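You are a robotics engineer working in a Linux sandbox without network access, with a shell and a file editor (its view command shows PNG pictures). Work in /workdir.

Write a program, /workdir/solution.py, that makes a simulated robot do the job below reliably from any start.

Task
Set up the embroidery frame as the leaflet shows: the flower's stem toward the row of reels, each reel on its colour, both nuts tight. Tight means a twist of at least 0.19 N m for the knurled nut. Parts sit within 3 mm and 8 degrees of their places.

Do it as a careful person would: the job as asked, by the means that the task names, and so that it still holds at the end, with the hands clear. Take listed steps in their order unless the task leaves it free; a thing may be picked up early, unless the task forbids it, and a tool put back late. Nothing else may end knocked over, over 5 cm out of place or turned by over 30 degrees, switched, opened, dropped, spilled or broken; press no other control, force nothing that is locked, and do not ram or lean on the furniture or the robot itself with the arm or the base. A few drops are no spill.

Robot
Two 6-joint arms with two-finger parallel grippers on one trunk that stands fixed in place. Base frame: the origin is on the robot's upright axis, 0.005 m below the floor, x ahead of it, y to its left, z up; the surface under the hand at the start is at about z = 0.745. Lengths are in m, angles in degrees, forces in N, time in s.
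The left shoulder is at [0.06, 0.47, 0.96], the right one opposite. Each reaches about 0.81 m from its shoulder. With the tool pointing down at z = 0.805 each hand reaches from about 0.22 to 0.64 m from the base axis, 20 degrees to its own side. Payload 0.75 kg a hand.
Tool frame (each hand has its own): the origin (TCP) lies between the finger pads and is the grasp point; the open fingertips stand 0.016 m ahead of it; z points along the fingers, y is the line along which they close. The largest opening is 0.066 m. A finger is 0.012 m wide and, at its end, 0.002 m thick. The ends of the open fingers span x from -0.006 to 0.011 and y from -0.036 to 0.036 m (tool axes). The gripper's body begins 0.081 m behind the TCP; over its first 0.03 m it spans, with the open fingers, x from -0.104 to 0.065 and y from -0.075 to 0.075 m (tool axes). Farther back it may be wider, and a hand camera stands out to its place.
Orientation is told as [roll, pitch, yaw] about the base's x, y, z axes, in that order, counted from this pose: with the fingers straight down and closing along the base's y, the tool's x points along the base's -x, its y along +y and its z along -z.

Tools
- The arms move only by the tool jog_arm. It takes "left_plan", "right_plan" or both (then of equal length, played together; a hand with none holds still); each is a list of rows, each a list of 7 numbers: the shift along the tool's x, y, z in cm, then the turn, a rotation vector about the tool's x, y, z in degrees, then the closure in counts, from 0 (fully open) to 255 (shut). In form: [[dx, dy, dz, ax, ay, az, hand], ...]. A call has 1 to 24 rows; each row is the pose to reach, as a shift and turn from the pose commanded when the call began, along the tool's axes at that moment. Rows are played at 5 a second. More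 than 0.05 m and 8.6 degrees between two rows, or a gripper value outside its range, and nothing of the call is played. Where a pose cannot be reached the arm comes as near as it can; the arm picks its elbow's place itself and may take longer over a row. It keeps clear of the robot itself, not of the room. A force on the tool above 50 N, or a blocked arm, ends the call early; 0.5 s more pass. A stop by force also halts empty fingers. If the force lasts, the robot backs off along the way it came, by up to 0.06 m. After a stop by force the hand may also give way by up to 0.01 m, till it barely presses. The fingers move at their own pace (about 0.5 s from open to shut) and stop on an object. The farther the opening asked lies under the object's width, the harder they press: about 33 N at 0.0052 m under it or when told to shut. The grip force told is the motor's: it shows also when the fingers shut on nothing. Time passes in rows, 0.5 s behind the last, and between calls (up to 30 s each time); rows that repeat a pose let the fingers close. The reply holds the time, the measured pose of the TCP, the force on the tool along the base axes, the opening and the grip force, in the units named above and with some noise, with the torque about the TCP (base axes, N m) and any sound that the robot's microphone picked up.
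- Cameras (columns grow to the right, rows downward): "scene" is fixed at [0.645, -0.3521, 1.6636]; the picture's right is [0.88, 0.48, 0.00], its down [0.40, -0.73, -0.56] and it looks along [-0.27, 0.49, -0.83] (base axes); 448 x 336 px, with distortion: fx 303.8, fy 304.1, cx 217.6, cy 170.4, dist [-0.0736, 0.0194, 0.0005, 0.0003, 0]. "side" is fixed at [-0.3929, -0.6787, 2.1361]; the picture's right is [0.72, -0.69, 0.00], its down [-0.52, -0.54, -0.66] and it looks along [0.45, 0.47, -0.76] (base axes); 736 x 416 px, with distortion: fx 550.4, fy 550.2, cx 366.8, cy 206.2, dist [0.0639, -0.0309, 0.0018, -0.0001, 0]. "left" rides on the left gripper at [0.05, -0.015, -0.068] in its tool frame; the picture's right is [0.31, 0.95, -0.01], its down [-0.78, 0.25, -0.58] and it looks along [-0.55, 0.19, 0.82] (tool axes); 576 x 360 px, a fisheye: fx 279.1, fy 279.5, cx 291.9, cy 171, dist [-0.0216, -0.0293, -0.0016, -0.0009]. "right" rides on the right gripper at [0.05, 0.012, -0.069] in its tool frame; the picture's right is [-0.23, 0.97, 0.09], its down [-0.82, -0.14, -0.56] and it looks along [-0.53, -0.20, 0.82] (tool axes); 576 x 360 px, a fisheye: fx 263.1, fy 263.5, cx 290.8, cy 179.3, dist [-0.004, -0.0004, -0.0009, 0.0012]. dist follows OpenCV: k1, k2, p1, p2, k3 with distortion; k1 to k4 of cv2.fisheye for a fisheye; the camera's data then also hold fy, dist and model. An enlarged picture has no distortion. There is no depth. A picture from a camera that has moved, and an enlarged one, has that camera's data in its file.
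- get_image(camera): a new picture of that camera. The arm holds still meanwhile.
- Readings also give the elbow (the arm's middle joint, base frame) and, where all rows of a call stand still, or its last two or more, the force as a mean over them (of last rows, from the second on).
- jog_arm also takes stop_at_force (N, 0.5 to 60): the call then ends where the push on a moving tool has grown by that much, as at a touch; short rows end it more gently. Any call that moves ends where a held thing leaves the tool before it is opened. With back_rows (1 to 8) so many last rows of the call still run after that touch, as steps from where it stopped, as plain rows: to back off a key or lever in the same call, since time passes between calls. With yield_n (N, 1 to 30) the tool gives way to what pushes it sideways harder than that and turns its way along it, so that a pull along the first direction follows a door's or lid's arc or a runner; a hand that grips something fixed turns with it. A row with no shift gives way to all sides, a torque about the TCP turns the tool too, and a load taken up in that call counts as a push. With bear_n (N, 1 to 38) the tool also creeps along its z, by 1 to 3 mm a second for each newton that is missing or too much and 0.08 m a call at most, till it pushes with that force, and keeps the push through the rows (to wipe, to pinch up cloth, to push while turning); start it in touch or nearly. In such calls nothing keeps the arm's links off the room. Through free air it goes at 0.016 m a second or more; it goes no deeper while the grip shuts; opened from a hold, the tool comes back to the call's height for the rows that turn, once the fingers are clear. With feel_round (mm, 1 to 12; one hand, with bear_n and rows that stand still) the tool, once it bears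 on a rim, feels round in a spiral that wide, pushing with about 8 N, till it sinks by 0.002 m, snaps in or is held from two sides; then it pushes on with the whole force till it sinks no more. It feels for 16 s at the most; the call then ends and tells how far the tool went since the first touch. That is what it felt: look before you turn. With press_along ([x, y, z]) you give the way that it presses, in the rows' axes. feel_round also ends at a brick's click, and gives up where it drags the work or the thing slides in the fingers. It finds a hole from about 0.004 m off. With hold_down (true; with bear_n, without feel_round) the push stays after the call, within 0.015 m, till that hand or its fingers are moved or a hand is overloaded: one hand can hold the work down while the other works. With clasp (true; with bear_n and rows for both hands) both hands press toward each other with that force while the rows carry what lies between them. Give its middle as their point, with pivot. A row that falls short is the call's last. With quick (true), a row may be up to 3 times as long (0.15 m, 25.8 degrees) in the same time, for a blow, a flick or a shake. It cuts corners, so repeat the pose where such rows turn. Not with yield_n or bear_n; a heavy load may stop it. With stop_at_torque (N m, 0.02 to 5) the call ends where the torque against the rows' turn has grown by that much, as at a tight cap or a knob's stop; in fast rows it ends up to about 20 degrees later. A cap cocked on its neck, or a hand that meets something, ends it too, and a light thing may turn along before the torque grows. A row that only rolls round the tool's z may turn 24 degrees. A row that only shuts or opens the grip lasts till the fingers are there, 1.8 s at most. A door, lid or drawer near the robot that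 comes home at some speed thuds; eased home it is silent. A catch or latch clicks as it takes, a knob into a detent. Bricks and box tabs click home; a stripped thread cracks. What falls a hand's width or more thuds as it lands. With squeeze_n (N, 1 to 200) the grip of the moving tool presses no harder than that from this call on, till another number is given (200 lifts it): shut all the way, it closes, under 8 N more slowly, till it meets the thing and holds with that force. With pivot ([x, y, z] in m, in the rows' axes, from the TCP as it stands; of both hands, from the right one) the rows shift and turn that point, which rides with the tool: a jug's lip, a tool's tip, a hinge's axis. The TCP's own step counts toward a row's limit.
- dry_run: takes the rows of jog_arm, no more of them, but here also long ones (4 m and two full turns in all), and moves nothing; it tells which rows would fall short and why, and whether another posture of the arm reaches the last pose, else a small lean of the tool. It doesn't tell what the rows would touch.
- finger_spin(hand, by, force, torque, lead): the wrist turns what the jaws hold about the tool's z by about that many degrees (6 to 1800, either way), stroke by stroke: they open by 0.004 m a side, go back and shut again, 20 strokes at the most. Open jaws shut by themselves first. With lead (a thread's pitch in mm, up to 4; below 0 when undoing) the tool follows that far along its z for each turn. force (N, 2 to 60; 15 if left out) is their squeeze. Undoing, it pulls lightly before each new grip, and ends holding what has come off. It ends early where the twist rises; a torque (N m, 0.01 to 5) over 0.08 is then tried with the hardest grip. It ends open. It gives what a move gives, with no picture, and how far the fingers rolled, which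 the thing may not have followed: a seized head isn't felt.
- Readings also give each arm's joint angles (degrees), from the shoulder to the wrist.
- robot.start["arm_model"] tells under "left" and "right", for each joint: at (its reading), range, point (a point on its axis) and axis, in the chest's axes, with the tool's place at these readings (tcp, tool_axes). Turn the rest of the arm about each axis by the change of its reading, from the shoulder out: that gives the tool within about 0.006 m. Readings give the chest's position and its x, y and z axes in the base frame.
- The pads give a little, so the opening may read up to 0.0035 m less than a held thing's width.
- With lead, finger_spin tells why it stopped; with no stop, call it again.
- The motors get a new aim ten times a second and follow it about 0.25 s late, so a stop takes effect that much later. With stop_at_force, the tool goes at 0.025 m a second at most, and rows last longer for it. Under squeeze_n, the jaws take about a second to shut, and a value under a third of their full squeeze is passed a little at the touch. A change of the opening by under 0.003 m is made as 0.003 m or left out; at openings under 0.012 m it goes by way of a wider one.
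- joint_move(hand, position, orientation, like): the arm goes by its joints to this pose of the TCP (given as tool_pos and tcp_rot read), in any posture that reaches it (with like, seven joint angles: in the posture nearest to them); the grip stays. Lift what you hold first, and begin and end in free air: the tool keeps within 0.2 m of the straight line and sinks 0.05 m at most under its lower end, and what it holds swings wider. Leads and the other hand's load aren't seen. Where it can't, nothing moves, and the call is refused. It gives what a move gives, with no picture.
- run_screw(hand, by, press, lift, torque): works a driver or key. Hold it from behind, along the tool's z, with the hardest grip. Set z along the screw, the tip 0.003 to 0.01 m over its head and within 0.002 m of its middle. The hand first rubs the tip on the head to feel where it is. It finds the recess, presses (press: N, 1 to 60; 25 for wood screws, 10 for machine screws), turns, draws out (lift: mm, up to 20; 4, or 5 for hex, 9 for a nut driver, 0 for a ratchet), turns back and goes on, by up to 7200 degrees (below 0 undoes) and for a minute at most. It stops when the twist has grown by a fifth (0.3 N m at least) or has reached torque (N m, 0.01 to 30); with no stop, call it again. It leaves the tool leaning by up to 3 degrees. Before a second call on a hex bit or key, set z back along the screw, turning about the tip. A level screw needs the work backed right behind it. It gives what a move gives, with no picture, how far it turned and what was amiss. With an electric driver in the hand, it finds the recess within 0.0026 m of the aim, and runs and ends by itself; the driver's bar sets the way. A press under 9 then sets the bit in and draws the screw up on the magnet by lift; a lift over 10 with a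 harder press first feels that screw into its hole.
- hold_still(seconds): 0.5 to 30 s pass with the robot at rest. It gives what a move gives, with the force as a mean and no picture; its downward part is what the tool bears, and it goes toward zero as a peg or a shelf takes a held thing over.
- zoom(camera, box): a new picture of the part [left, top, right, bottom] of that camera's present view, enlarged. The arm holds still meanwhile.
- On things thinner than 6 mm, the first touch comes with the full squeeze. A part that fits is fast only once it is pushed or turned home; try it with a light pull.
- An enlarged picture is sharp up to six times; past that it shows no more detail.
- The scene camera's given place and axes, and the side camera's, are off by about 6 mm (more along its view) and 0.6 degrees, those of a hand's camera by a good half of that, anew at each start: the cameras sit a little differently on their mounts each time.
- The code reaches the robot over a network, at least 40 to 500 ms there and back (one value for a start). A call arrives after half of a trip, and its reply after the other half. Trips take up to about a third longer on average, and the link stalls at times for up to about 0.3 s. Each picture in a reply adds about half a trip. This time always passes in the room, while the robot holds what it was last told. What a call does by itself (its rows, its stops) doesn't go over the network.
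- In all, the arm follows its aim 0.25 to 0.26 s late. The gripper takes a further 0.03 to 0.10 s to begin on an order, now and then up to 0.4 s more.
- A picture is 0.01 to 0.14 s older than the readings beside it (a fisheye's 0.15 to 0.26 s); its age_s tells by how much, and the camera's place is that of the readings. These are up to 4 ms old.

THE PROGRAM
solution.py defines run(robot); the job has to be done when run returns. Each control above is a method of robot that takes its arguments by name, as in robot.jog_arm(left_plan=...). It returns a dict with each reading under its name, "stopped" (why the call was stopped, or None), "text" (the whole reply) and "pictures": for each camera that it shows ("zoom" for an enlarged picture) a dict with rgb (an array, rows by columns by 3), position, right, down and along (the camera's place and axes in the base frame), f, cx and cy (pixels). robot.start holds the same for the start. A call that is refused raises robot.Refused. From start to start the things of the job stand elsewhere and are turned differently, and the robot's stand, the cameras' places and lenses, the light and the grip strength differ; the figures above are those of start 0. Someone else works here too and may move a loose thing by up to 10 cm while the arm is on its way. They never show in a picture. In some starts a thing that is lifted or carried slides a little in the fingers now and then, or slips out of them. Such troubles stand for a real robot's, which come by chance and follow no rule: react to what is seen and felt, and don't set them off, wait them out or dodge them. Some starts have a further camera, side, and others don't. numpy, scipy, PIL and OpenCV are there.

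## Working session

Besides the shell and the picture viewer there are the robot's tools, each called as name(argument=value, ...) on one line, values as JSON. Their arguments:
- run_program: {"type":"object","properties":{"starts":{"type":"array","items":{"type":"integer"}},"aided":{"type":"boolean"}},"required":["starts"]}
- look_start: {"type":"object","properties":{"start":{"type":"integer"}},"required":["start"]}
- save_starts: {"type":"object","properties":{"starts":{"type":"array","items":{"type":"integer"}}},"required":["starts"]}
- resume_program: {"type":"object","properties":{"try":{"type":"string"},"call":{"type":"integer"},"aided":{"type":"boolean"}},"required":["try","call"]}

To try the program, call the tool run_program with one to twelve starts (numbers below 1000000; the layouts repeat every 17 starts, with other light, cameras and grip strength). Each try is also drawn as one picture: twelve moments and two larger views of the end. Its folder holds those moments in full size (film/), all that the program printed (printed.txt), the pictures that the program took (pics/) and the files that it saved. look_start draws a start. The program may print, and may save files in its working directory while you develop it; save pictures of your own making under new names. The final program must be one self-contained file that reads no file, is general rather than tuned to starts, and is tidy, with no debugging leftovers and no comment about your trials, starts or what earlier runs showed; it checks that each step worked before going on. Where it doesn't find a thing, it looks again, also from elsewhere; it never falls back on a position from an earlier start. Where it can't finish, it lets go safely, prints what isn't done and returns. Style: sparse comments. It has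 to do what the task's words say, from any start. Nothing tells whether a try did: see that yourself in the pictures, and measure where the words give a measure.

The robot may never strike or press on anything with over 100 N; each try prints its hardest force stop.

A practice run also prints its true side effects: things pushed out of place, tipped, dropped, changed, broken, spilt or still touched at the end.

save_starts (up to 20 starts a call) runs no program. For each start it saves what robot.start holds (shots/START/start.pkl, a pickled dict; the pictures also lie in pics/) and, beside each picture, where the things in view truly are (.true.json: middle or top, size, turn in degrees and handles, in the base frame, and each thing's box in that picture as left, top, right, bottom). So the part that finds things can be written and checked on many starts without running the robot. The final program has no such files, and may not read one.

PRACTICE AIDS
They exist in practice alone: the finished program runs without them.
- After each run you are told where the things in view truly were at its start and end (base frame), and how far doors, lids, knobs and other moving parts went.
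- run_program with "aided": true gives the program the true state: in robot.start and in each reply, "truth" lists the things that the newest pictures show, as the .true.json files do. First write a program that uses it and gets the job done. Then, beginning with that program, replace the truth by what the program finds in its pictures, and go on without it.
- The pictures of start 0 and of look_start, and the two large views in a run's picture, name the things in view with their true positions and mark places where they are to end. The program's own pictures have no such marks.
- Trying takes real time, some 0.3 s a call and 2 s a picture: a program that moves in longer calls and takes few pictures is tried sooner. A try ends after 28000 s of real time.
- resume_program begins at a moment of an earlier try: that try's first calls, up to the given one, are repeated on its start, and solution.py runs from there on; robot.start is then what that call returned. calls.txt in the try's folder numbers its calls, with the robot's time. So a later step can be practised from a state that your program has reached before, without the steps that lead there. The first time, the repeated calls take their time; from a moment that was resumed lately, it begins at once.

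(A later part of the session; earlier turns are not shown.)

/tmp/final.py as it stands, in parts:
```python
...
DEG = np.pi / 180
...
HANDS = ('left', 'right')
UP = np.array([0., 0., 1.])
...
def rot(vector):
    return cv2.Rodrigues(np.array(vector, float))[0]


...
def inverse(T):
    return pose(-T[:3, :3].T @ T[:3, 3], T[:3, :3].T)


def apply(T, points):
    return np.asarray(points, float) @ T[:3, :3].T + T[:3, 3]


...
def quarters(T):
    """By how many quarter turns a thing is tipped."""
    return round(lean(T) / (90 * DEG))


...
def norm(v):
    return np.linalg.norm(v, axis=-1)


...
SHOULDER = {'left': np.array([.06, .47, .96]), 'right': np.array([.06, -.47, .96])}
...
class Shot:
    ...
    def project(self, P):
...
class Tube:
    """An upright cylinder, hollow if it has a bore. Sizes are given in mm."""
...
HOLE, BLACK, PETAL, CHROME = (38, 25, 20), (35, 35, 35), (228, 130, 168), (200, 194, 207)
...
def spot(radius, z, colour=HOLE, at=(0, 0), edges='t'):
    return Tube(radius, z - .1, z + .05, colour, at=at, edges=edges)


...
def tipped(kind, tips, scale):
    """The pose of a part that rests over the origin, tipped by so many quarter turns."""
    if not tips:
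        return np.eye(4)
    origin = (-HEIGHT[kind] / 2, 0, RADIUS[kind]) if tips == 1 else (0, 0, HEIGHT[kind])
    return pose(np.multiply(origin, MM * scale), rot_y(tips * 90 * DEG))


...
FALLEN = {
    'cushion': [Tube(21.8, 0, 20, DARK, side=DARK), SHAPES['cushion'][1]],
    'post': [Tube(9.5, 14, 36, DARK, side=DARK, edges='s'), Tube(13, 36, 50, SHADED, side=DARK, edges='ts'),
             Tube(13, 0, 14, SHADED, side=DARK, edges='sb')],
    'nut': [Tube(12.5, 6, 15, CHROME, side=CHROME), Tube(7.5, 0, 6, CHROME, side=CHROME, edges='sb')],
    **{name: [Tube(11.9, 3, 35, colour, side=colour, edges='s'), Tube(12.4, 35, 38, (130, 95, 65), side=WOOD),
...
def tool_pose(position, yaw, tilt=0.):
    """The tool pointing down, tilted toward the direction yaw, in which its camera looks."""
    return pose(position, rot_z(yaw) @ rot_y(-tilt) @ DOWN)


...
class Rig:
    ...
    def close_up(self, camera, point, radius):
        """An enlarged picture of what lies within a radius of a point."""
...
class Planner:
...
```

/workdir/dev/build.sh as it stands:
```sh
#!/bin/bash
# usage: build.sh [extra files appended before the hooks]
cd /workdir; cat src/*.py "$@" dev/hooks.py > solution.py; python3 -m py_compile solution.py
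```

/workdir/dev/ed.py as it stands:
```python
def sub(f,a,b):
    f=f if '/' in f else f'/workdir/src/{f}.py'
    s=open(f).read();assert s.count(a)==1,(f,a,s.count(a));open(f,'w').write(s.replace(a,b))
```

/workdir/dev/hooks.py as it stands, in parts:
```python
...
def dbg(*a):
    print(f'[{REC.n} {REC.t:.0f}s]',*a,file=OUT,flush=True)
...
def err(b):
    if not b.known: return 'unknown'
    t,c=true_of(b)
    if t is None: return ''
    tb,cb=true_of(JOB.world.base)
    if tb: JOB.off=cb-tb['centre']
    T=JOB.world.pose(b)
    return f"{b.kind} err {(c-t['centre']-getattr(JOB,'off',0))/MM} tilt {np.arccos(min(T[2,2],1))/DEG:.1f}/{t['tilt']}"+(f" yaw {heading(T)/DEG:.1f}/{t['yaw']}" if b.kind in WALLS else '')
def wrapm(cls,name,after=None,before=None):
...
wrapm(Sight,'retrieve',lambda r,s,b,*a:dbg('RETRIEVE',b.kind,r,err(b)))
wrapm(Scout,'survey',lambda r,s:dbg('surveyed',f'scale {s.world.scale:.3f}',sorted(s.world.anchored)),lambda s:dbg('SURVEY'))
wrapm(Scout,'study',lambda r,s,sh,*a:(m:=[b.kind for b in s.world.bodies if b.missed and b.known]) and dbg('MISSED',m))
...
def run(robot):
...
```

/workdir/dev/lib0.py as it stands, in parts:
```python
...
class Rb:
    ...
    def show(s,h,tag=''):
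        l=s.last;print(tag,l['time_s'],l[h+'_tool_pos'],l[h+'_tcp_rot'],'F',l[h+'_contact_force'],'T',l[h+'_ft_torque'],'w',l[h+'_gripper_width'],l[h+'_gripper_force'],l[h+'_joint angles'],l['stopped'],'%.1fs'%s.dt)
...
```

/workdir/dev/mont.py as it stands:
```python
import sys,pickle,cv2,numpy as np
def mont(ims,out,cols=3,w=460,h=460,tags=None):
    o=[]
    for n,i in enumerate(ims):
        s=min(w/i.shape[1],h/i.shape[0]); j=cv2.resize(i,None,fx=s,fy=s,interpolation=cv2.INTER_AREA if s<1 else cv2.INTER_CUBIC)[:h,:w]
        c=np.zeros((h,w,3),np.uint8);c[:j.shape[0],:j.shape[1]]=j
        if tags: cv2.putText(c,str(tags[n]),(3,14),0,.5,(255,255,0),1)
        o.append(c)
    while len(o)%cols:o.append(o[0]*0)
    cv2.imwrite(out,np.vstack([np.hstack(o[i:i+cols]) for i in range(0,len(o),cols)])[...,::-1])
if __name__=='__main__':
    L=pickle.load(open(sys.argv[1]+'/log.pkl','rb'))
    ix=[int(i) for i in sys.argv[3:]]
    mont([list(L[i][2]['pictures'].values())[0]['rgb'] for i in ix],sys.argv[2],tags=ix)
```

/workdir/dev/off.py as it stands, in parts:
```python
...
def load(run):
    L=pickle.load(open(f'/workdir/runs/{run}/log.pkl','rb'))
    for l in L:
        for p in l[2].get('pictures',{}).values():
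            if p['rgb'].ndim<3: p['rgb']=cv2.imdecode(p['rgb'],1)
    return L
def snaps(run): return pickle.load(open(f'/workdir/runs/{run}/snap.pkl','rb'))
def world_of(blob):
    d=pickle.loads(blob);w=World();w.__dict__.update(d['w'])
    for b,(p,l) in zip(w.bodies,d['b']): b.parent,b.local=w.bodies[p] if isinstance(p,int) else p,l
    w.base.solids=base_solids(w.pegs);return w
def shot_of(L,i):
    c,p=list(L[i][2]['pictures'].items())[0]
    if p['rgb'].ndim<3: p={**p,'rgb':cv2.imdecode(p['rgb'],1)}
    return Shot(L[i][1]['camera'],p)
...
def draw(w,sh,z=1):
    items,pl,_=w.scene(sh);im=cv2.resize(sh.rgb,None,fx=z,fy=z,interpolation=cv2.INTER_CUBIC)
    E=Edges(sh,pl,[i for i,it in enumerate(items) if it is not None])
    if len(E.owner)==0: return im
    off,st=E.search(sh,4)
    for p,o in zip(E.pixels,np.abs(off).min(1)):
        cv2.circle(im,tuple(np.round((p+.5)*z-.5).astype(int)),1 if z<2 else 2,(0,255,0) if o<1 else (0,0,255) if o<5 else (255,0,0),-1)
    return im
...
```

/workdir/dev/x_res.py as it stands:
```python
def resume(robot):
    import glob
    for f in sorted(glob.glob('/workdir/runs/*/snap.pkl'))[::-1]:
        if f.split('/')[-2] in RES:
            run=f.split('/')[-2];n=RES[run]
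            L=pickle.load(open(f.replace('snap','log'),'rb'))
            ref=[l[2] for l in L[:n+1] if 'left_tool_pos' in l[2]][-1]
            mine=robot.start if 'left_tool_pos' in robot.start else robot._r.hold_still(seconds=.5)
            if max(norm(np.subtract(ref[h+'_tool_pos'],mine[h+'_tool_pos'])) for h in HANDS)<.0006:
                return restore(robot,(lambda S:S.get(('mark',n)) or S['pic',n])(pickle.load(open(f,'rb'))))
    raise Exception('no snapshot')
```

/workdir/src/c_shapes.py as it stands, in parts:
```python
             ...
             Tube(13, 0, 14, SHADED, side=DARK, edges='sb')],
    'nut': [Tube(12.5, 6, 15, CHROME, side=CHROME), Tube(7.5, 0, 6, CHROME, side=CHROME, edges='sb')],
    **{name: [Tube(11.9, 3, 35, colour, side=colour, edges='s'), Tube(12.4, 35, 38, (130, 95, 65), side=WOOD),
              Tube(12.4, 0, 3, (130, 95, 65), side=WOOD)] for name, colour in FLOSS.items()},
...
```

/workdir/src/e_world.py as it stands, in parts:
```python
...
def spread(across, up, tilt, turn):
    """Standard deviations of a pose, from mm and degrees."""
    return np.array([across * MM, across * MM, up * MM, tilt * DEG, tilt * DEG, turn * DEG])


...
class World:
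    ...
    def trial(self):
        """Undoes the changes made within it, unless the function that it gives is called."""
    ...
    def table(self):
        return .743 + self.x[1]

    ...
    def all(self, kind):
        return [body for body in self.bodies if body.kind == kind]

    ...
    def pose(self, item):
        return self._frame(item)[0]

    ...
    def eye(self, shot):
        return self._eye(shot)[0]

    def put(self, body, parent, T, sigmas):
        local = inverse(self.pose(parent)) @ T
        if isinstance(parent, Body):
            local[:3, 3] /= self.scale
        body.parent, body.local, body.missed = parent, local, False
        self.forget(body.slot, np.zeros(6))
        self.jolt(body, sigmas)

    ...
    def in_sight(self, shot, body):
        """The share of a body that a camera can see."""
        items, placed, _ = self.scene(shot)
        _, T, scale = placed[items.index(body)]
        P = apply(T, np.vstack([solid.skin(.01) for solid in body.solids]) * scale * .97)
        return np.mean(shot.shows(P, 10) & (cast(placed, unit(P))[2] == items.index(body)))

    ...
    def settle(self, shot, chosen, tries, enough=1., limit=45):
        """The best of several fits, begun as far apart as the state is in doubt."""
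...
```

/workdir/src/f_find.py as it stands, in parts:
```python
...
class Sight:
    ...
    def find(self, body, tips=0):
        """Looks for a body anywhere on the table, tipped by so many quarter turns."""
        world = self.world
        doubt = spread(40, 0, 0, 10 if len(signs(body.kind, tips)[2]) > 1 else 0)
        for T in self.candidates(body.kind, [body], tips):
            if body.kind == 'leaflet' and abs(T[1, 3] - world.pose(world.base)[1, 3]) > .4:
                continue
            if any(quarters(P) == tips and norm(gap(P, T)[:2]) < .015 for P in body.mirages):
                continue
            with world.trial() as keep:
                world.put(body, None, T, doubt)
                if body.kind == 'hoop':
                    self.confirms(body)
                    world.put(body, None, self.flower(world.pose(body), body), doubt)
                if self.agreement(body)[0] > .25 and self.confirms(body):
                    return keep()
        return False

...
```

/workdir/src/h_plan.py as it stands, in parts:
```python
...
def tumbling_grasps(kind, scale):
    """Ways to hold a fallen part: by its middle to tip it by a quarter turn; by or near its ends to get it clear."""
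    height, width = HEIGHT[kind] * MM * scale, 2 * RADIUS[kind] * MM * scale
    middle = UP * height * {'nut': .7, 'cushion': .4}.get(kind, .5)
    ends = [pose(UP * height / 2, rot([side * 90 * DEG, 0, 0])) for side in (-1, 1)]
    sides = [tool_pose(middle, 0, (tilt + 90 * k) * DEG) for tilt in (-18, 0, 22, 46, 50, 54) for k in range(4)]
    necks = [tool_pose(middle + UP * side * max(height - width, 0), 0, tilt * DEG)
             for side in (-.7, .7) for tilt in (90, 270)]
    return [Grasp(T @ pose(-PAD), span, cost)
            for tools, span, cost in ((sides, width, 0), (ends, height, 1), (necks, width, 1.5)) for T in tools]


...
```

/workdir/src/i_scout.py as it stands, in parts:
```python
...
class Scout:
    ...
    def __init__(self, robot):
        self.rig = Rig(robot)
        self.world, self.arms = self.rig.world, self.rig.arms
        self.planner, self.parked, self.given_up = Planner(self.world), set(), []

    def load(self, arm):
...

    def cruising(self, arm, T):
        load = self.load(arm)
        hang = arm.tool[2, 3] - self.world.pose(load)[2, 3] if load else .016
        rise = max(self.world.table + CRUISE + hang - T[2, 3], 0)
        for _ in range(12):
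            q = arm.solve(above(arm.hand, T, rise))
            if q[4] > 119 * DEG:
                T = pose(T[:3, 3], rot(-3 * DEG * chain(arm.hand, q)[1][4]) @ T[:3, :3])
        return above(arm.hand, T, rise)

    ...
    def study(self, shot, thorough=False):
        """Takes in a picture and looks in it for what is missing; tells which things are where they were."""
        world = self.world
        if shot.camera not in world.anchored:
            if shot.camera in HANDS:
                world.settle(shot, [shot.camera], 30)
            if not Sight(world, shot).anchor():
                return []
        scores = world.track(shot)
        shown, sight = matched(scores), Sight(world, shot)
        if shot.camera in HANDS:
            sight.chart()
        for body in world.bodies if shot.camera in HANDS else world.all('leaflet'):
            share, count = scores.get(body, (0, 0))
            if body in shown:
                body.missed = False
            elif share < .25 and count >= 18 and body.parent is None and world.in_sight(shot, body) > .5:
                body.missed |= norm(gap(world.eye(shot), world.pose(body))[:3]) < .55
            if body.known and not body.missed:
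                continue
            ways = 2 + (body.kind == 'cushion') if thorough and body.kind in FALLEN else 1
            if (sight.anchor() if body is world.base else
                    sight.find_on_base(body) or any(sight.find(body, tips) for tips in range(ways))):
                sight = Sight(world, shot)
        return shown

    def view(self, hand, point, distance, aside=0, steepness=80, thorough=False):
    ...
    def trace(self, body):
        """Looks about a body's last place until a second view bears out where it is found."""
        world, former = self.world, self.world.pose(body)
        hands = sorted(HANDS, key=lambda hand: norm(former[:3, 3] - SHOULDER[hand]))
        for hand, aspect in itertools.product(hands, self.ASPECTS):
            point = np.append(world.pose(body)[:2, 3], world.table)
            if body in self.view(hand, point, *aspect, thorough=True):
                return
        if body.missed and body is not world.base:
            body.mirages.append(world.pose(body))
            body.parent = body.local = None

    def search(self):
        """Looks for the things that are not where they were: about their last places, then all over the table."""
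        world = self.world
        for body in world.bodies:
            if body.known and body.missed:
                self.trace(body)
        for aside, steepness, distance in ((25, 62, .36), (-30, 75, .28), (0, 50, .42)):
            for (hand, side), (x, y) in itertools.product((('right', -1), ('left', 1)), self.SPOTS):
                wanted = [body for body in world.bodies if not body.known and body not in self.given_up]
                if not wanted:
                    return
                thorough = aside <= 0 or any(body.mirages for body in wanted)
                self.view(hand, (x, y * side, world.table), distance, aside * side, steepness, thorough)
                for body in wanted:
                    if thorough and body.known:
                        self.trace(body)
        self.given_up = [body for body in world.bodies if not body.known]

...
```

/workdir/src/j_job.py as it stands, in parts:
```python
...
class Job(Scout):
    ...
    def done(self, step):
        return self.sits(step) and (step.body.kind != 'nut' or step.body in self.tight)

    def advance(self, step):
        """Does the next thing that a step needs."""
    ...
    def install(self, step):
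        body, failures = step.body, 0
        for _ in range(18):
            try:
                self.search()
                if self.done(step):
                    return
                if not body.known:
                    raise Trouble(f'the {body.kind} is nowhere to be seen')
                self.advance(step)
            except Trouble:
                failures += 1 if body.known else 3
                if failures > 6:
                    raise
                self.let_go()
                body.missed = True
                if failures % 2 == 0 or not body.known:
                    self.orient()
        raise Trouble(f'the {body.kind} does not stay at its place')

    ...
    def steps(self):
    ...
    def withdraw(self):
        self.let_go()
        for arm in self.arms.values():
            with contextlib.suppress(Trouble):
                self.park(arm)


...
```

resume_program(try="029_start200", call=534, aided=true)

```text
start 200: the program ran to its end; ended at 1184 s after 20 calls; force stops 0; side effects: hf nut1 was dropped, not set down; picture: runs/032_start200/film.png
truly, at the start (base frame, m): hoop frame base middle [0.447, 0.179, 0.802], turned -97.0 degrees; frame post middle [0.284, -0.088, 0.77], turned -93.0 degrees; frame post middle [0.278, 0.121, 0.77], turned -174.0 degrees; hoop cradle middle [0.383, 0.432, 0.755], turned -66.0 degrees; hooped flower embroidery middle [0.49, -0.115, 0.753], turned -48.0 degrees; clamp ring middle [0.629, 0.425, 0.75], turned 165.0 degrees; yellow floss reel middle [0.26, -0.183, 0.764], turned -55.0 degrees; pink floss reel middle [0.51, -0.265, 0.764], turned 118.0 degrees; green floss reel middle [0.318, -0.039, 0.764], turned 47.0 degrees; pincushion middle [0.369, -0.126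, 0.763], turned -174.0 degrees; knurled nut middle [0.286, 0.046, 0.753], turned 99.0 degrees; knurled nut middle [0.312, -0.182, 0.753], turned -85.0 degrees; embroidery frame leaflet middle [0.714, 0.028, 0.878], turned -95.0 degrees
truly, at the end (base frame, m): hoop frame base middle [0.449, 0.179, 0.802], turned -97.0 degrees; frame post middle [0.469, 0.087, 0.794], turned -70.0 degrees; frame post middle [0.492, 0.263, 0.794], turned -136.0 degrees; hoop cradle middle [0.48, 0.174, 0.828], turned -97.0 degrees; hooped flower embroidery middle [0.481, 0.175, 0.83], turned -97.0 degrees; clamp ring middle [0.481, 0.174, 0.843], turned 83.0 degrees; yellow floss reel middle [0.387, 0.286, 0.788], turned 54.0 degrees; pink floss reel middle [0.381, 0.242, 0.788], turned -160.0 degrees; green floss reel middle [0.375, 0.197, 0.788], turned 55.0 degrees; pincushion middle [0.37, 0.115, 0.787], turned 164.0 degrees; knurled nut middle [0.492, 0.263, 0.856], turned 82.0 degrees; knurled nut middle [0.586, 0.061, 0.753], turned 107.0 degrees; embroidery frame leaflet middle [0.714, 0.028, 0.878], turned -95.0 degrees
calls 20, real 30 s, cpu 3 s
```

```bash
cd /workdir && export OMP_NUM_THREADS=1 OPENBLAS_NUM_THREADS=1; cat > /tmp/zz.py <<'E'
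exec(open('/workdir/dev/off.py').read())
ims=[];tags=[]
for run in('031_start203','032_start200'):
    L=load(run);S=snaps(run)
    for i,l in enumerate(L):
        if l[0]=='zoom':
            w=world_of(S['pic',i]);sh=shot_of(L,i);e=w.eye(sh)
            b=min(w.all('nut'),key=lambda b:norm(sh.project(apply(inverse(e),w.pose(b)[:3,3]))-sh.size/2))
            v=e[:3,3]-w.pose(b)[:3,3]
            ims.append(sh.rgb);tags.append(f'{i} {norm(v):.2f} {np.arcsin(v[2]/norm(v))/DEG:.0f}')
print(ims[0].shape,len(ims))
mont(ims,'/workdir/pics/show.png',7,210,210,tags)
E
python3 /tmp/zz.py
```

```text
(576, 576, 3) 21
```

View /workdir/pics/show.png

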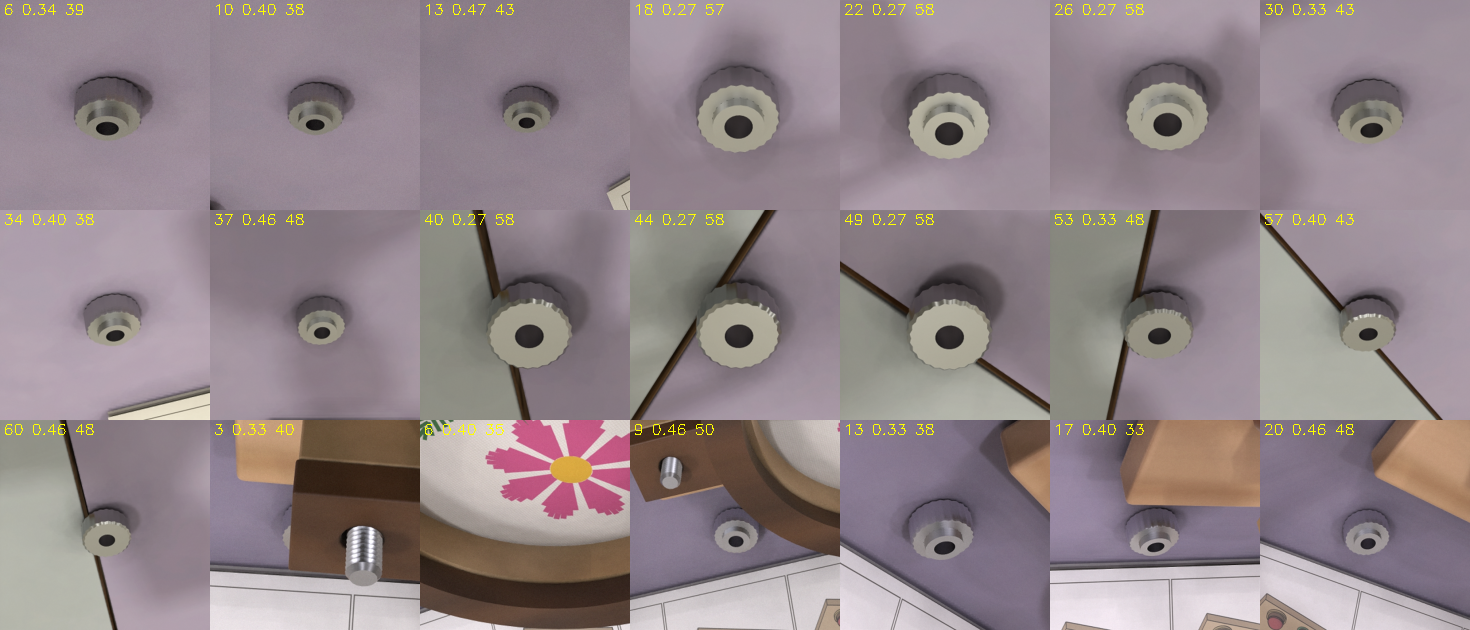

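```bash
cd /workdir && export OMP_NUM_THREADS=1 OPENBLAS_NUM_THREADS=1; cat > /tmp/zz2.py <<'E'
exec(open('/workdir/dev/off.py').read())
D=[]
for run in('031_start203','032_start200'):
    L=load(run);S=snaps(run)
    D+=[(i,S['pic',i],shot_of(L,i)) for i,l in enumerate(L) if l[0]=='zoom']
ims=[]
for neck,e in((4,''),(4.5,''),(5,''),(4.5,'s')):
  FALLEN['nut']=[Tube(12.6, neck, 15, CHROME, side=CHROME), Tube(8, 0, neck, CHROME, side=CHROME, edges=e),spot(4.4,0,(35,33,37),edges='b')]
  out=[]
  for i,blob,sh in D:
    r=[]
    for tips in(0,2):
        w=world_of(blob);e_=w.eye(sh)
        b=min(w.all('nut'),key=lambda b:norm(sh.project(apply(inverse(e_),w.pose(b)[:3,3]))-sh.size/2))
        w.put(b,None,pose(w.pose(b)[:3,3])@tipped('nut',tips,w.scale),spread(2,0,0,0))
        r.append(w.settle(sh,[b],10,1,60).get(b,(0,0)))
        if neck==4.5 and not e and i in(18,30,44,53,13): ims.append(draw(w,sh,1)[138:438,138:438])
    out.append('%d:%.2f/%.2f'%(i,r[0][0],r[1][0]))
  print(neck,e,*out)
mont(ims,'/workdir/pics/show.png',6,250,250)
E
python3 /tmp/zz2.py
```

```text
4  6:0.30/0.57 10:0.30/0.51 13:0.33/0.49 18:0.31/0.52 22:0.21/0.51 26:0.19/0.52 30:0.27/0.57 34:0.24/0.47 37:0.28/0.51 40:0.66/0.36 44:0.66/0.29 49:0.66/0.36 53:0.65/0.29 57:0.68/0.34 60:0.73/0.33 3:0.60/0.35 6:0.00/0.00 9:0.28/0.61 13:0.29/0.62 17:0.30/0.54 20:0.32/0.55
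4.5  6:0.30/0.48 10:0.30/0.44 13:0.33/0.45 18:0.31/0.45 22:0.21/0.43 26:0.19/0.44 30:0.27/0.47 34:0.24/0.42 37:0.28/0.44 40:0.66/0.36 44:0.66/0.23 49:0.66/0.36 53:0.65/0.30 57:0.68/0.33 60:0.73/0.32 3:0.60/0.33 6:0.00/0.00 9:0.28/0.52 13:0.29/0.53 17:0.30/0.46 20:0.32/0.50
5  6:0.30/0.45 10:0.30/0.40 13:0.33/0.39 18:0.31/0.40 22:0.21/0.39 26:0.19/0.39 30:0.27/0.43 34:0.24/0.37 37:0.28/0.35 40:0.66/0.37 44:0.66/0.32 49:0.66/0.36 53:0.65/0.32 57:0.68/0.33 60:0.73/0.33 3:0.60/0.00 6:0.00/0.00 9:0.28/0.38 13:0.29/0.50 17:0.30/0.40 20:0.32/0.38
4.5 s 6:0.30/0.48 10:0.30/0.44 13:0.33/0.45 18:0.31/0.45 22:0.21/0.43 26:0.19/0.44 30:0.27/0.47 34:0.24/0.42 37:0.28/0.44 40:0.66/0.36 44:0.66/0.23 49:0.66/0.36 53:0.65/0.30 57:0.68/0.33 60:0.73/0.32 3:0.60/0.33 6:0.00/0.00 9:0.28/0.52 13:0.29/0.53 17:0.30/0.46 20:0.32/0.50
```

```bash
cd /workdir && export OMP_NUM_THREADS=1 OPENBLAS_NUM_THREADS=1; sed -i "s/for neck,e in(.*/for neck,e,R in((3,'',12.6),(3.5,'',12.6),(3.5,'',13),(3.5,'',12.2),(3.5,'sb',12.6)):/; s/Tube(12.6, neck/Tube(R, neck/; s/print(neck,e,/print(neck,e,R,/; /^mont/d" /tmp/zz2.py; python3 /tmp/zz2.py | sed 's/0\././g'
```

```text
3  12.6 6:.30/.41 10:.30/.37 13:.33/.32 18:.31/.42 22:.21/.41 26:.19/.39 30:.27/.38 34:.24/.38 37:.28/.41 40:.66/.35 44:.66/.30 49:.66/.35 53:.65/.29 57:.68/.31 60:.73/.31 3:.60/.43 6:.00/.00 9:.28/.47 13:.29/.43 17:.30/.34 20:.32/.41
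3.5  12.6 6:.30/.47 10:.30/.44 13:.33/.43 18:.31/.46 22:.21/.46 26:.19/.47 30:.27/.47 34:.24/.42 37:.28/.38 40:.66/.34 44:.66/.34 49:.66/.35 53:.65/.29 57:.68/.31 60:.73/.33 3:.60/.34 6:.00/.00 9:.28/.48 13:.29/.50 17:.30/.45 20:.32/.47
3.5  13 6:.30/.47 10:.30/.44 13:.33/.44 18:.31/.41 22:.21/.38 26:.19/.43 30:.27/.39 34:.24/.43 37:.28/.35 40:.66/.36 44:.66/.34 49:.66/.34 53:.65/.34 57:.68/.30 60:.73/.31 3:.60/.45 6:.00/.00 9:.28/.35 13:.29/.45 17:.30/.50 20:.32/.35
3.5  12.2 6:.30/.54 10:.30/.51 13:.33/.54 18:.31/.43 22:.21/.41 26:.19/.41 30:.27/.49 34:.24/.49 37:.28/.51 40:.66/.35 44:.66/.26 49:.66/.23 53:.65/.33 57:.68/.30 60:.73/.31 3:.60/.40 6:.00/.00 9:.28/.55 13:.29/.53 17:.30/.54 20:.32/.53
3.5 sb 12.6 6:.30/.47 10:.30/.45 13:.33/.43 18:.31/.46 22:.21/.46 26:.19/.47 30:.27/.47 34:.24/.41 37:.28/.38 40:.66/.34 44:.66/.34 49:.66/.35 53:.65/.29 57:.68/.31 60:.73/.33 3:.60/.34 6:.00/.00 9:.28/.48 13:.29/.52 17:.30/.47 20:.32/.47
```

```bash
cd /workdir && export OMP_NUM_THREADS=1 OPENBLAS_NUM_THREADS=1; sed -i "s/for neck,e,R in(.*/for neck,e,R in((4,'sb',12.3),(4,'sb',12.1)):/" /tmp/zz2.py; python3 /tmp/zz2.py | sed 's/0\././g'; cat > /tmp/e3.py <<'E'
exec(open('/workdir/dev/ed.py').read())
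sub('c_shapes',"""    'nut': [Tube(12.5, 6, 15, CHROME, side=CHROME), Tube(7.5, 0, 6, CHROME, side=CHROME, edges='sb')],
""","""    'nut': [Tube(12.3, 4, 15, CHROME, side=CHROME), Tube(7.8, 0, 4, CHROME, side=CHROME, edges='sb'),
            spot(4.4, 0, (35, 33, 37), edges='b')],
""")
sub('i_scout',"""ways = 2 + (body.kind == 'cushion') if""","""ways = 2 + (body.kind in ('cushion', 'nut')) if""")
sub('i_scout',"""        self.planner, self.parked, self.given_up = Planner(self.world), set(), []
""","""        self.planner, self.parked, self.traced, self.given_up = Planner(self.world), set(), set(), []
""")
sub('i_scout',"""        world, former = self.world, self.world.pose(body)
        hands = sorted(HANDS, key=lambda hand: norm(former[:3, 3] - SHOULDER[hand]))
        for hand, aspect in itertools.product(hands, self.ASPECTS):
""","""        world = self.world
        self.traced.add(body)
        for hand, aspect in itertools.product(self.hands_by_nearness(body), self.ASPECTS):
""")
sub('i_scout',"""    def cruising(self, arm, T):
""","""    def hands_by_nearness(self, body):
        return sorted(HANDS, key=lambda hand: norm(self.world.pose(body)[:3, 3] - SHOULDER[hand]))

    def cruising(self, arm, T):
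""")
sub('i_scout',"""    def search(self):
""",'''    def examine(self, nut):
        """Tells from an enlarged oblique view which way up a nut lies on the table."""
        world = self.world
        for hand, aside in itertools.product(self.hands_by_nearness(nut), (0, 40, -40)):
            if not self.view(hand, world.pose(nut)[:3, 3], .33, aside, 45) or quarters(world.pose(nut)) == 1:
                continue
            place = pose([*world.pose(nut)[:2, 3], world.table])
            shot, shares = self.rig.close_up(hand, place[:3, 3], .035), {}
            for tips in (0, 2):
                with world.trial():
                    world.put(nut, None, place @ tipped('nut', tips, world.scale), spread(2, 0, 0, 0))
                    shares[tips] = world.settle(shot, [nut], 10, limit=60).get(nut, (0, 0))[0]
            tips = max(shares, key=shares.get)
            if shares[tips] > max(.45, shares[2 - tips] + .12) and world.in_sight(shot, nut) > .8:
                return world.put(nut, None, place @ tipped('nut', tips, world.scale), spread(2, 0, 0, 0))

    def search(self):
''')
sub('j_job',"""                self.advance(step)
            except""","""                if body.kind == 'nut' and body in self.traced and body.parent is None:
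                    self.examine(body)
                self.advance(step)
            except""")
sub('h_plan',"""    middle = UP * height * {'nut': .7, 'cushion': .4}.get(kind, .5)
    ends = [pose(UP * height / 2, rot([side * 90 * DEG, 0, 0])) for side in (-1, 1)]
    sides = [tool_pose(middle, 0, (tilt + 90 * k) * DEG) for tilt in (-18, 0, 22, 46, 50, 54) for k in range(4)]
    necks = [tool_pose(middle + UP * side * max(height - width, 0), 0, tilt * DEG)
""","""    middles = {'nut': (.45, .65), 'cushion': (.4,)}.get(kind, (.5,))
    ends = [pose(UP * height / 2, rot([side * 90 * DEG, 0, 0])) for side in (-1, 1)]
    sides = [tool_pose(UP * height * middle, 0, (tilt + 90 * k) * DEG)
             for middle in middles for tilt in (-18, 0, 22, 46, 50, 54) for k in range(4)]
    necks = [tool_pose(UP * (height / 2 + side * max(height - width, 0)), 0, tilt * DEG)
""")
sub('dev/hooks.py',"wrapm(Scout,'survey'","wrapm(Scout,'examine',lambda r,s,b:dbg('examined found',quarters(s.world.pose(b)),err(b)))\nwrapm(Sight,'find_on_base',lambda r,s,b:r and dbg('  found on base',err(b)))\nwrapm(Scout,'survey'")
E
python3 /tmp/e3.py
```

```text
4 sb 12.3 6:.30/.50 10:.30/.50 13:.33/.51 18:.31/.39 22:.21/.38 26:.19/.37 30:.27/.46 34:.24/.48 37:.28/.42 40:.66/.20 44:.66/.21 49:.66/.22 53:.65/.32 57:.68/.32 60:.73/.29 3:.60/.35 6:.00/.00 9:.28/.47 13:.29/.49 17:.30/.55 20:.32/.44
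4 sb 12.1 6:.30/.42 10:.30/.45 13:.33/.39 18:.31/.28 22:.21/.27 26:.19/.29 30:.27/.36 34:.24/.45 37:.28/.31 40:.66/.20 44:.66/.18 49:.66/.22 53:.65/.32 57:.68/.31 60:.73/.32 3:.60/.00 6:.00/.00 9:.28/.35 13:.29/.43 17:.30/.48 20:.32/.34
```

```bash
cd /workdir && export OMP_NUM_THREADS=1 OPENBLAS_NUM_THREADS=1; cat > /tmp/zz3.py <<'E'
exec(open('/workdir/dev/off.py').read())
D=[]
for run in('031_start203','032_start200'):
    L=load(run);S=snaps(run)
    D+=[(i,S['pic',i],shot_of(L,i)) for i,l in enumerate(L) if l[0]=='zoom' and (run[2],i) in[('1',6),('1',18),('1',30),('1',37),('2',13),('2',20),('1',53),('1',40)]]
for neck,R,r in itertools.product((3.8,4.1),(12.5,12.75),(7.3,7.6,7.9)):
  FALLEN['nut']=[Tube(R, neck, 15, CHROME, side=CHROME), Tube(r, 0, neck, CHROME, side=CHROME, edges='sb'),spot(4.4,0,(35,33,37),edges='b')]
  out=[]
  for i,blob,sh in D:
        w=world_of(blob);e_=w.eye(sh)
        b=min(w.all('nut'),key=lambda b:norm(sh.project(apply(inverse(e_),w.pose(b)[:3,3]))-sh.size/2))
        w.put(b,None,pose(w.pose(b)[:3,3])@tipped('nut',2,w.scale),spread(2,0,0,0))
        out.append('%d:%.2f'%(i,w.settle(sh,[b],10,1,60).get(b,(0,0))[0]))
  print(neck,R,r,*out)
E
python3 /tmp/zz3.py
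```

```text
3.8 12.5 7.3 6:0.52 18:0.51 30:0.55 37:0.54 40:0.37 53:0.29 13:0.57 20:0.57
3.8 12.5 7.6 6:0.52 18:0.51 30:0.55 37:0.54 40:0.37 53:0.29 13:0.57 20:0.57
3.8 12.5 7.9 6:0.54 18:0.51 30:0.55 37:0.54 40:0.37 53:0.29 13:0.59 20:0.57
3.8 12.75 7.3 6:0.47 18:0.45 30:0.49 37:0.38 40:0.34 53:0.31 13:0.50 20:0.47
3.8 12.75 7.6 6:0.47 18:0.45 30:0.49 37:0.38 40:0.34 53:0.31 13:0.50 20:0.47
3.8 12.75 7.9 6:0.48 18:0.45 30:0.49 37:0.38 40:0.34 53:0.31 13:0.51 20:0.47
4.1 12.5 7.3 6:0.45 18:0.50 30:0.49 37:0.51 40:0.36 53:0.29 13:0.48 20:0.55
4.1 12.5 7.6 6:0.47 18:0.50 30:0.49 37:0.51 40:0.36 53:0.29 13:0.49 20:0.55
4.1 12.5 7.9 6:0.53 18:0.50 30:0.52 37:0.51 40:0.36 53:0.29 13:0.56 20:0.55
4.1 12.75 7.3 6:0.49 18:0.50 30:0.50 37:0.44 40:0.34 53:0.30 13:0.54 20:0.51
4.1 12.75 7.6 6:0.49 18:0.50 30:0.50 37:0.44 40:0.34 53:0.30 13:0.54 20:0.51
4.1 12.75 7.9 6:0.52 18:0.50 30:0.51 37:0.44 40:0.34 53:0.30 13:0.56 20:0.51
```

```bash
cd /workdir && export OMP_NUM_THREADS=1 OPENBLAS_NUM_THREADS=1; sed -i 's/product((3.8,4.1),(12.5,12.75),(7.3,7.6,7.9))/product((3.9,),(12.55,),(8.1,8.4,8.7,9))/' /tmp/zz3.py; python3 /tmp/zz3.py
```

```text
3.9 12.55 8.1 6:0.62 18:0.52 30:0.58 37:0.53 40:0.37 53:0.29 13:0.66 20:0.57
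3.9 12.55 8.4 6:0.54 18:0.52 30:0.55 37:0.53 40:0.37 53:0.29 13:0.59 20:0.57
3.9 12.55 8.7 6:0.48 18:0.52 30:0.51 37:0.54 40:0.37 53:0.27 13:0.52 20:0.58
3.9 12.55 9 6:0.46 18:0.52 30:0.50 37:0.52 40:0.37 53:0.28 13:0.53 20:0.56
```

```bash
cd /workdir && sed -i "s/Tube(12.3, 4, 15, CHROME, side=CHROME), Tube(7.8, 0, 4,/Tube(12.55, 3.9, 15, CHROME, side=CHROME), Tube(8.1, 0, 3.9,/" src/c_shapes.py && cat > dev/x_nut.py <<'E'
RES={'029_start203':435,'029_start200':460,'029_start216':309}
def run(robot):
    job=resume(robot);w=job.world
    job.traced|=set(w.all('nut'))
    for step in job.steps():
        if not job.done(step):
            job.install(step);break
    job.withdraw()
E
dev/build.sh dev/x_res.py dev/x_nut.py
```

```text
(no output)
```

resume_program(try="029_start203", call=435, aided=true)

```text
start 203: the program ran to its end; ended at 1224 s after 206 calls; force stops 0; side effects: none; picture: runs/033_start203/film.png
truly, at the start (base frame, m): hoop frame base middle [0.398, 0.057, 0.799], turned -85.0 degrees; frame post middle [0.32, -0.203, 0.764], turned -74.0 degrees; frame post middle [0.259, -0.319, 0.764], turned -86.0 degrees; hoop cradle middle [0.279, 0.317, 0.748], turned -96.0 degrees; hooped flower embroidery middle [0.49, -0.2, 0.746], turned -53.0 degrees; clamp ring middle [0.502, 0.352, 0.743], turned 42.0 degrees; yellow floss reel middle [0.359, -0.177, 0.758], turned -51.0 degrees; pink floss reel middle [0.346, -0.242, 0.758], turned -92.0 degrees; green floss reel middle [0.232, -0.123, 0.758], turned 39.0 degrees; pincushion middle [0.396, -0.356, 0.757], turned -76.0 degrees; knurled nut middle [0.461, -0.393, 0.745], turned 170.0 degrees; knurled nut middle [0.464, -0.316, 0.745], turned 128.0 degrees
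truly, at the end (base frame, m): hoop frame base middle [0.398, 0.058, 0.799], turned -85.0 degrees; frame post middle [0.441, -0.035, 0.79], turned -25.0 degrees; frame post middle [0.423, 0.157, 0.79], turned 38.0 degrees; hoop cradle middle [0.432, 0.061, 0.827], turned 95.0 degrees; hooped flower embroidery middle [0.432, 0.063, 0.829], turned -85.0 degrees; clamp ring middle [0.433, 0.06, 0.843], turned -85.0 degrees; yellow floss reel middle [0.308, 0.157, 0.783], turned -137.0 degrees; pink floss reel middle [0.312, 0.109, 0.783], turned -132.0 degrees; green floss reel middle [0.316, 0.061, 0.783], turned -76.0 degrees; pincushion middle [0.328, -0.028, 0.782], turned -40.0 degrees; knurled nut middle [0.461, -0.393, 0.745], turned 170.0 degrees; knurled nut middle [0.424, 0.157, 0.857], turned 120.0 degrees; grey thread cone middle [0.466, 0.639, 0.799], turned 152.0 degrees; blank card middle [0.344, -0.705, 0.75], turned -70.0 degrees
calls 206, real 759 s, cpu 48 s
```

```bash
cd /workdir && grep "TROUBLE\|carry \|found\|RETRIEVE\|TIPPED\|placed\|thrust\|coax\|thud\|grip.* 0.0 ->" runs/033_start203/dbg.txt | head -34 | sed 's/  */ /g' | cut -c1-130
```

```text
[3 753s] examined found 2 
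[3 753s] carry nut right cost 3.3 tilt 40 False [0.435, -0.224, 0.75] tips 2 1 w 0.028
[14 794s] grip right 0.0 -> 26.0 32.8
[16 796s] TIPPED knurled nut [0.482, -0.257, 0.775] 180
[20 808s] TIPPED knurled nut [0.45, -0.232, 0.768] 96
[24 814s] placed nut err [-1.2 -0.8 0.1] tilt 90.0/90 [ 0.3 0.4 -0.5 -0.4 -0. 0. ]
[24 814s] carry nut right cost 2.6 tilt -40 False [0.48, -0.31, 0.736] tips 1 0 w 0.028
[34 843s] grip right 0.0 -> 26.0 32.8
[45 867s] placed nut err [-1.8 -0.3 0.5] tilt 0.0/0 [ 0.3 -1.3 0. 0. 0. 0. ]
[50 875s] examined found 0 nut err [-1.7 -0.4 0.5] tilt 0.0/0
[50 875s] carry nut right cost 0.4 tilt -9 False [0.26, -0.07, 0.736] tips 0 0 w 0.028
[56 890s] grip right 0.0 -> 26.0 32.8
[67 912s] placed nut err [-0.3 -0.3 0.5] tilt 0.0/0 [0.3 1. 0. 0. 0. 0. ]
[72 921s] examined found 0 nut err [-0.3 -0.3 0.5] tilt 0.0/0
[72 921s] carry nut left cost 2.5 tilt -0 True [0.419, 0.157, 0.857] tips 0 0 w 0.028
[81 943s] grip left 0.0 -> 26.0 33.1
[94 959s] thrust nut 0.4 [0. 0.] True [-0.1 -0.3 -3.9]
[98 969s] placed nut err [2.1 0.1 2.8] tilt 0.1/0 [ 0.8 0.5 -0.3 -0.1 0.1 0. ]
[108 992s] grip left 0.0 -> 26.0 33.3
[120 1023s] grip left 0.0 -> 26.0 33.0
[128 1049s] grip left 0.0 -> 26.0 33.3
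[137 1076s] grip left 0.0 -> 26.0 33.1
[144 1101s] grip left 0.0 -> 26.0 33.2
[151 1128s] grip left 0.0 -> 26.0 32.7
[158 1140s] grip left 0.0 -> 26.0 33.2
[163 1151s] grip left 0.0 -> 26.7 33.2
[169 1158s] grip left 0.0 -> 26.7 32.8
[175 1170s] grip left 0.0 -> 26.7 33.1
[181 1176s] grip left 0.0 -> 26.7 33.2
[187 1190s] grip left 0.0 -> 26.7 33.0
[196 1199s] grip left 0.0 -> 26.7 33.2
```

```bash
cd /workdir && cat > dev/x_coax.py <<'E'
import os
if int(os.getcwd().split('start')[-1])%2 and '203' not in os.getcwd():
    _th=Job.thrust
    Job.thrust=lambda self,arm,body,mouth,aside,accuracy:_th(self,arm,body,mouth,aside,accuracy) and body.kind!='nut'
E
dev/build.sh dev/x_coax.py; df -h /workdir | tail -1; du -sh runs
```

```text
/dev/vda        252G   15G   67G  18% /
12G	runs
```

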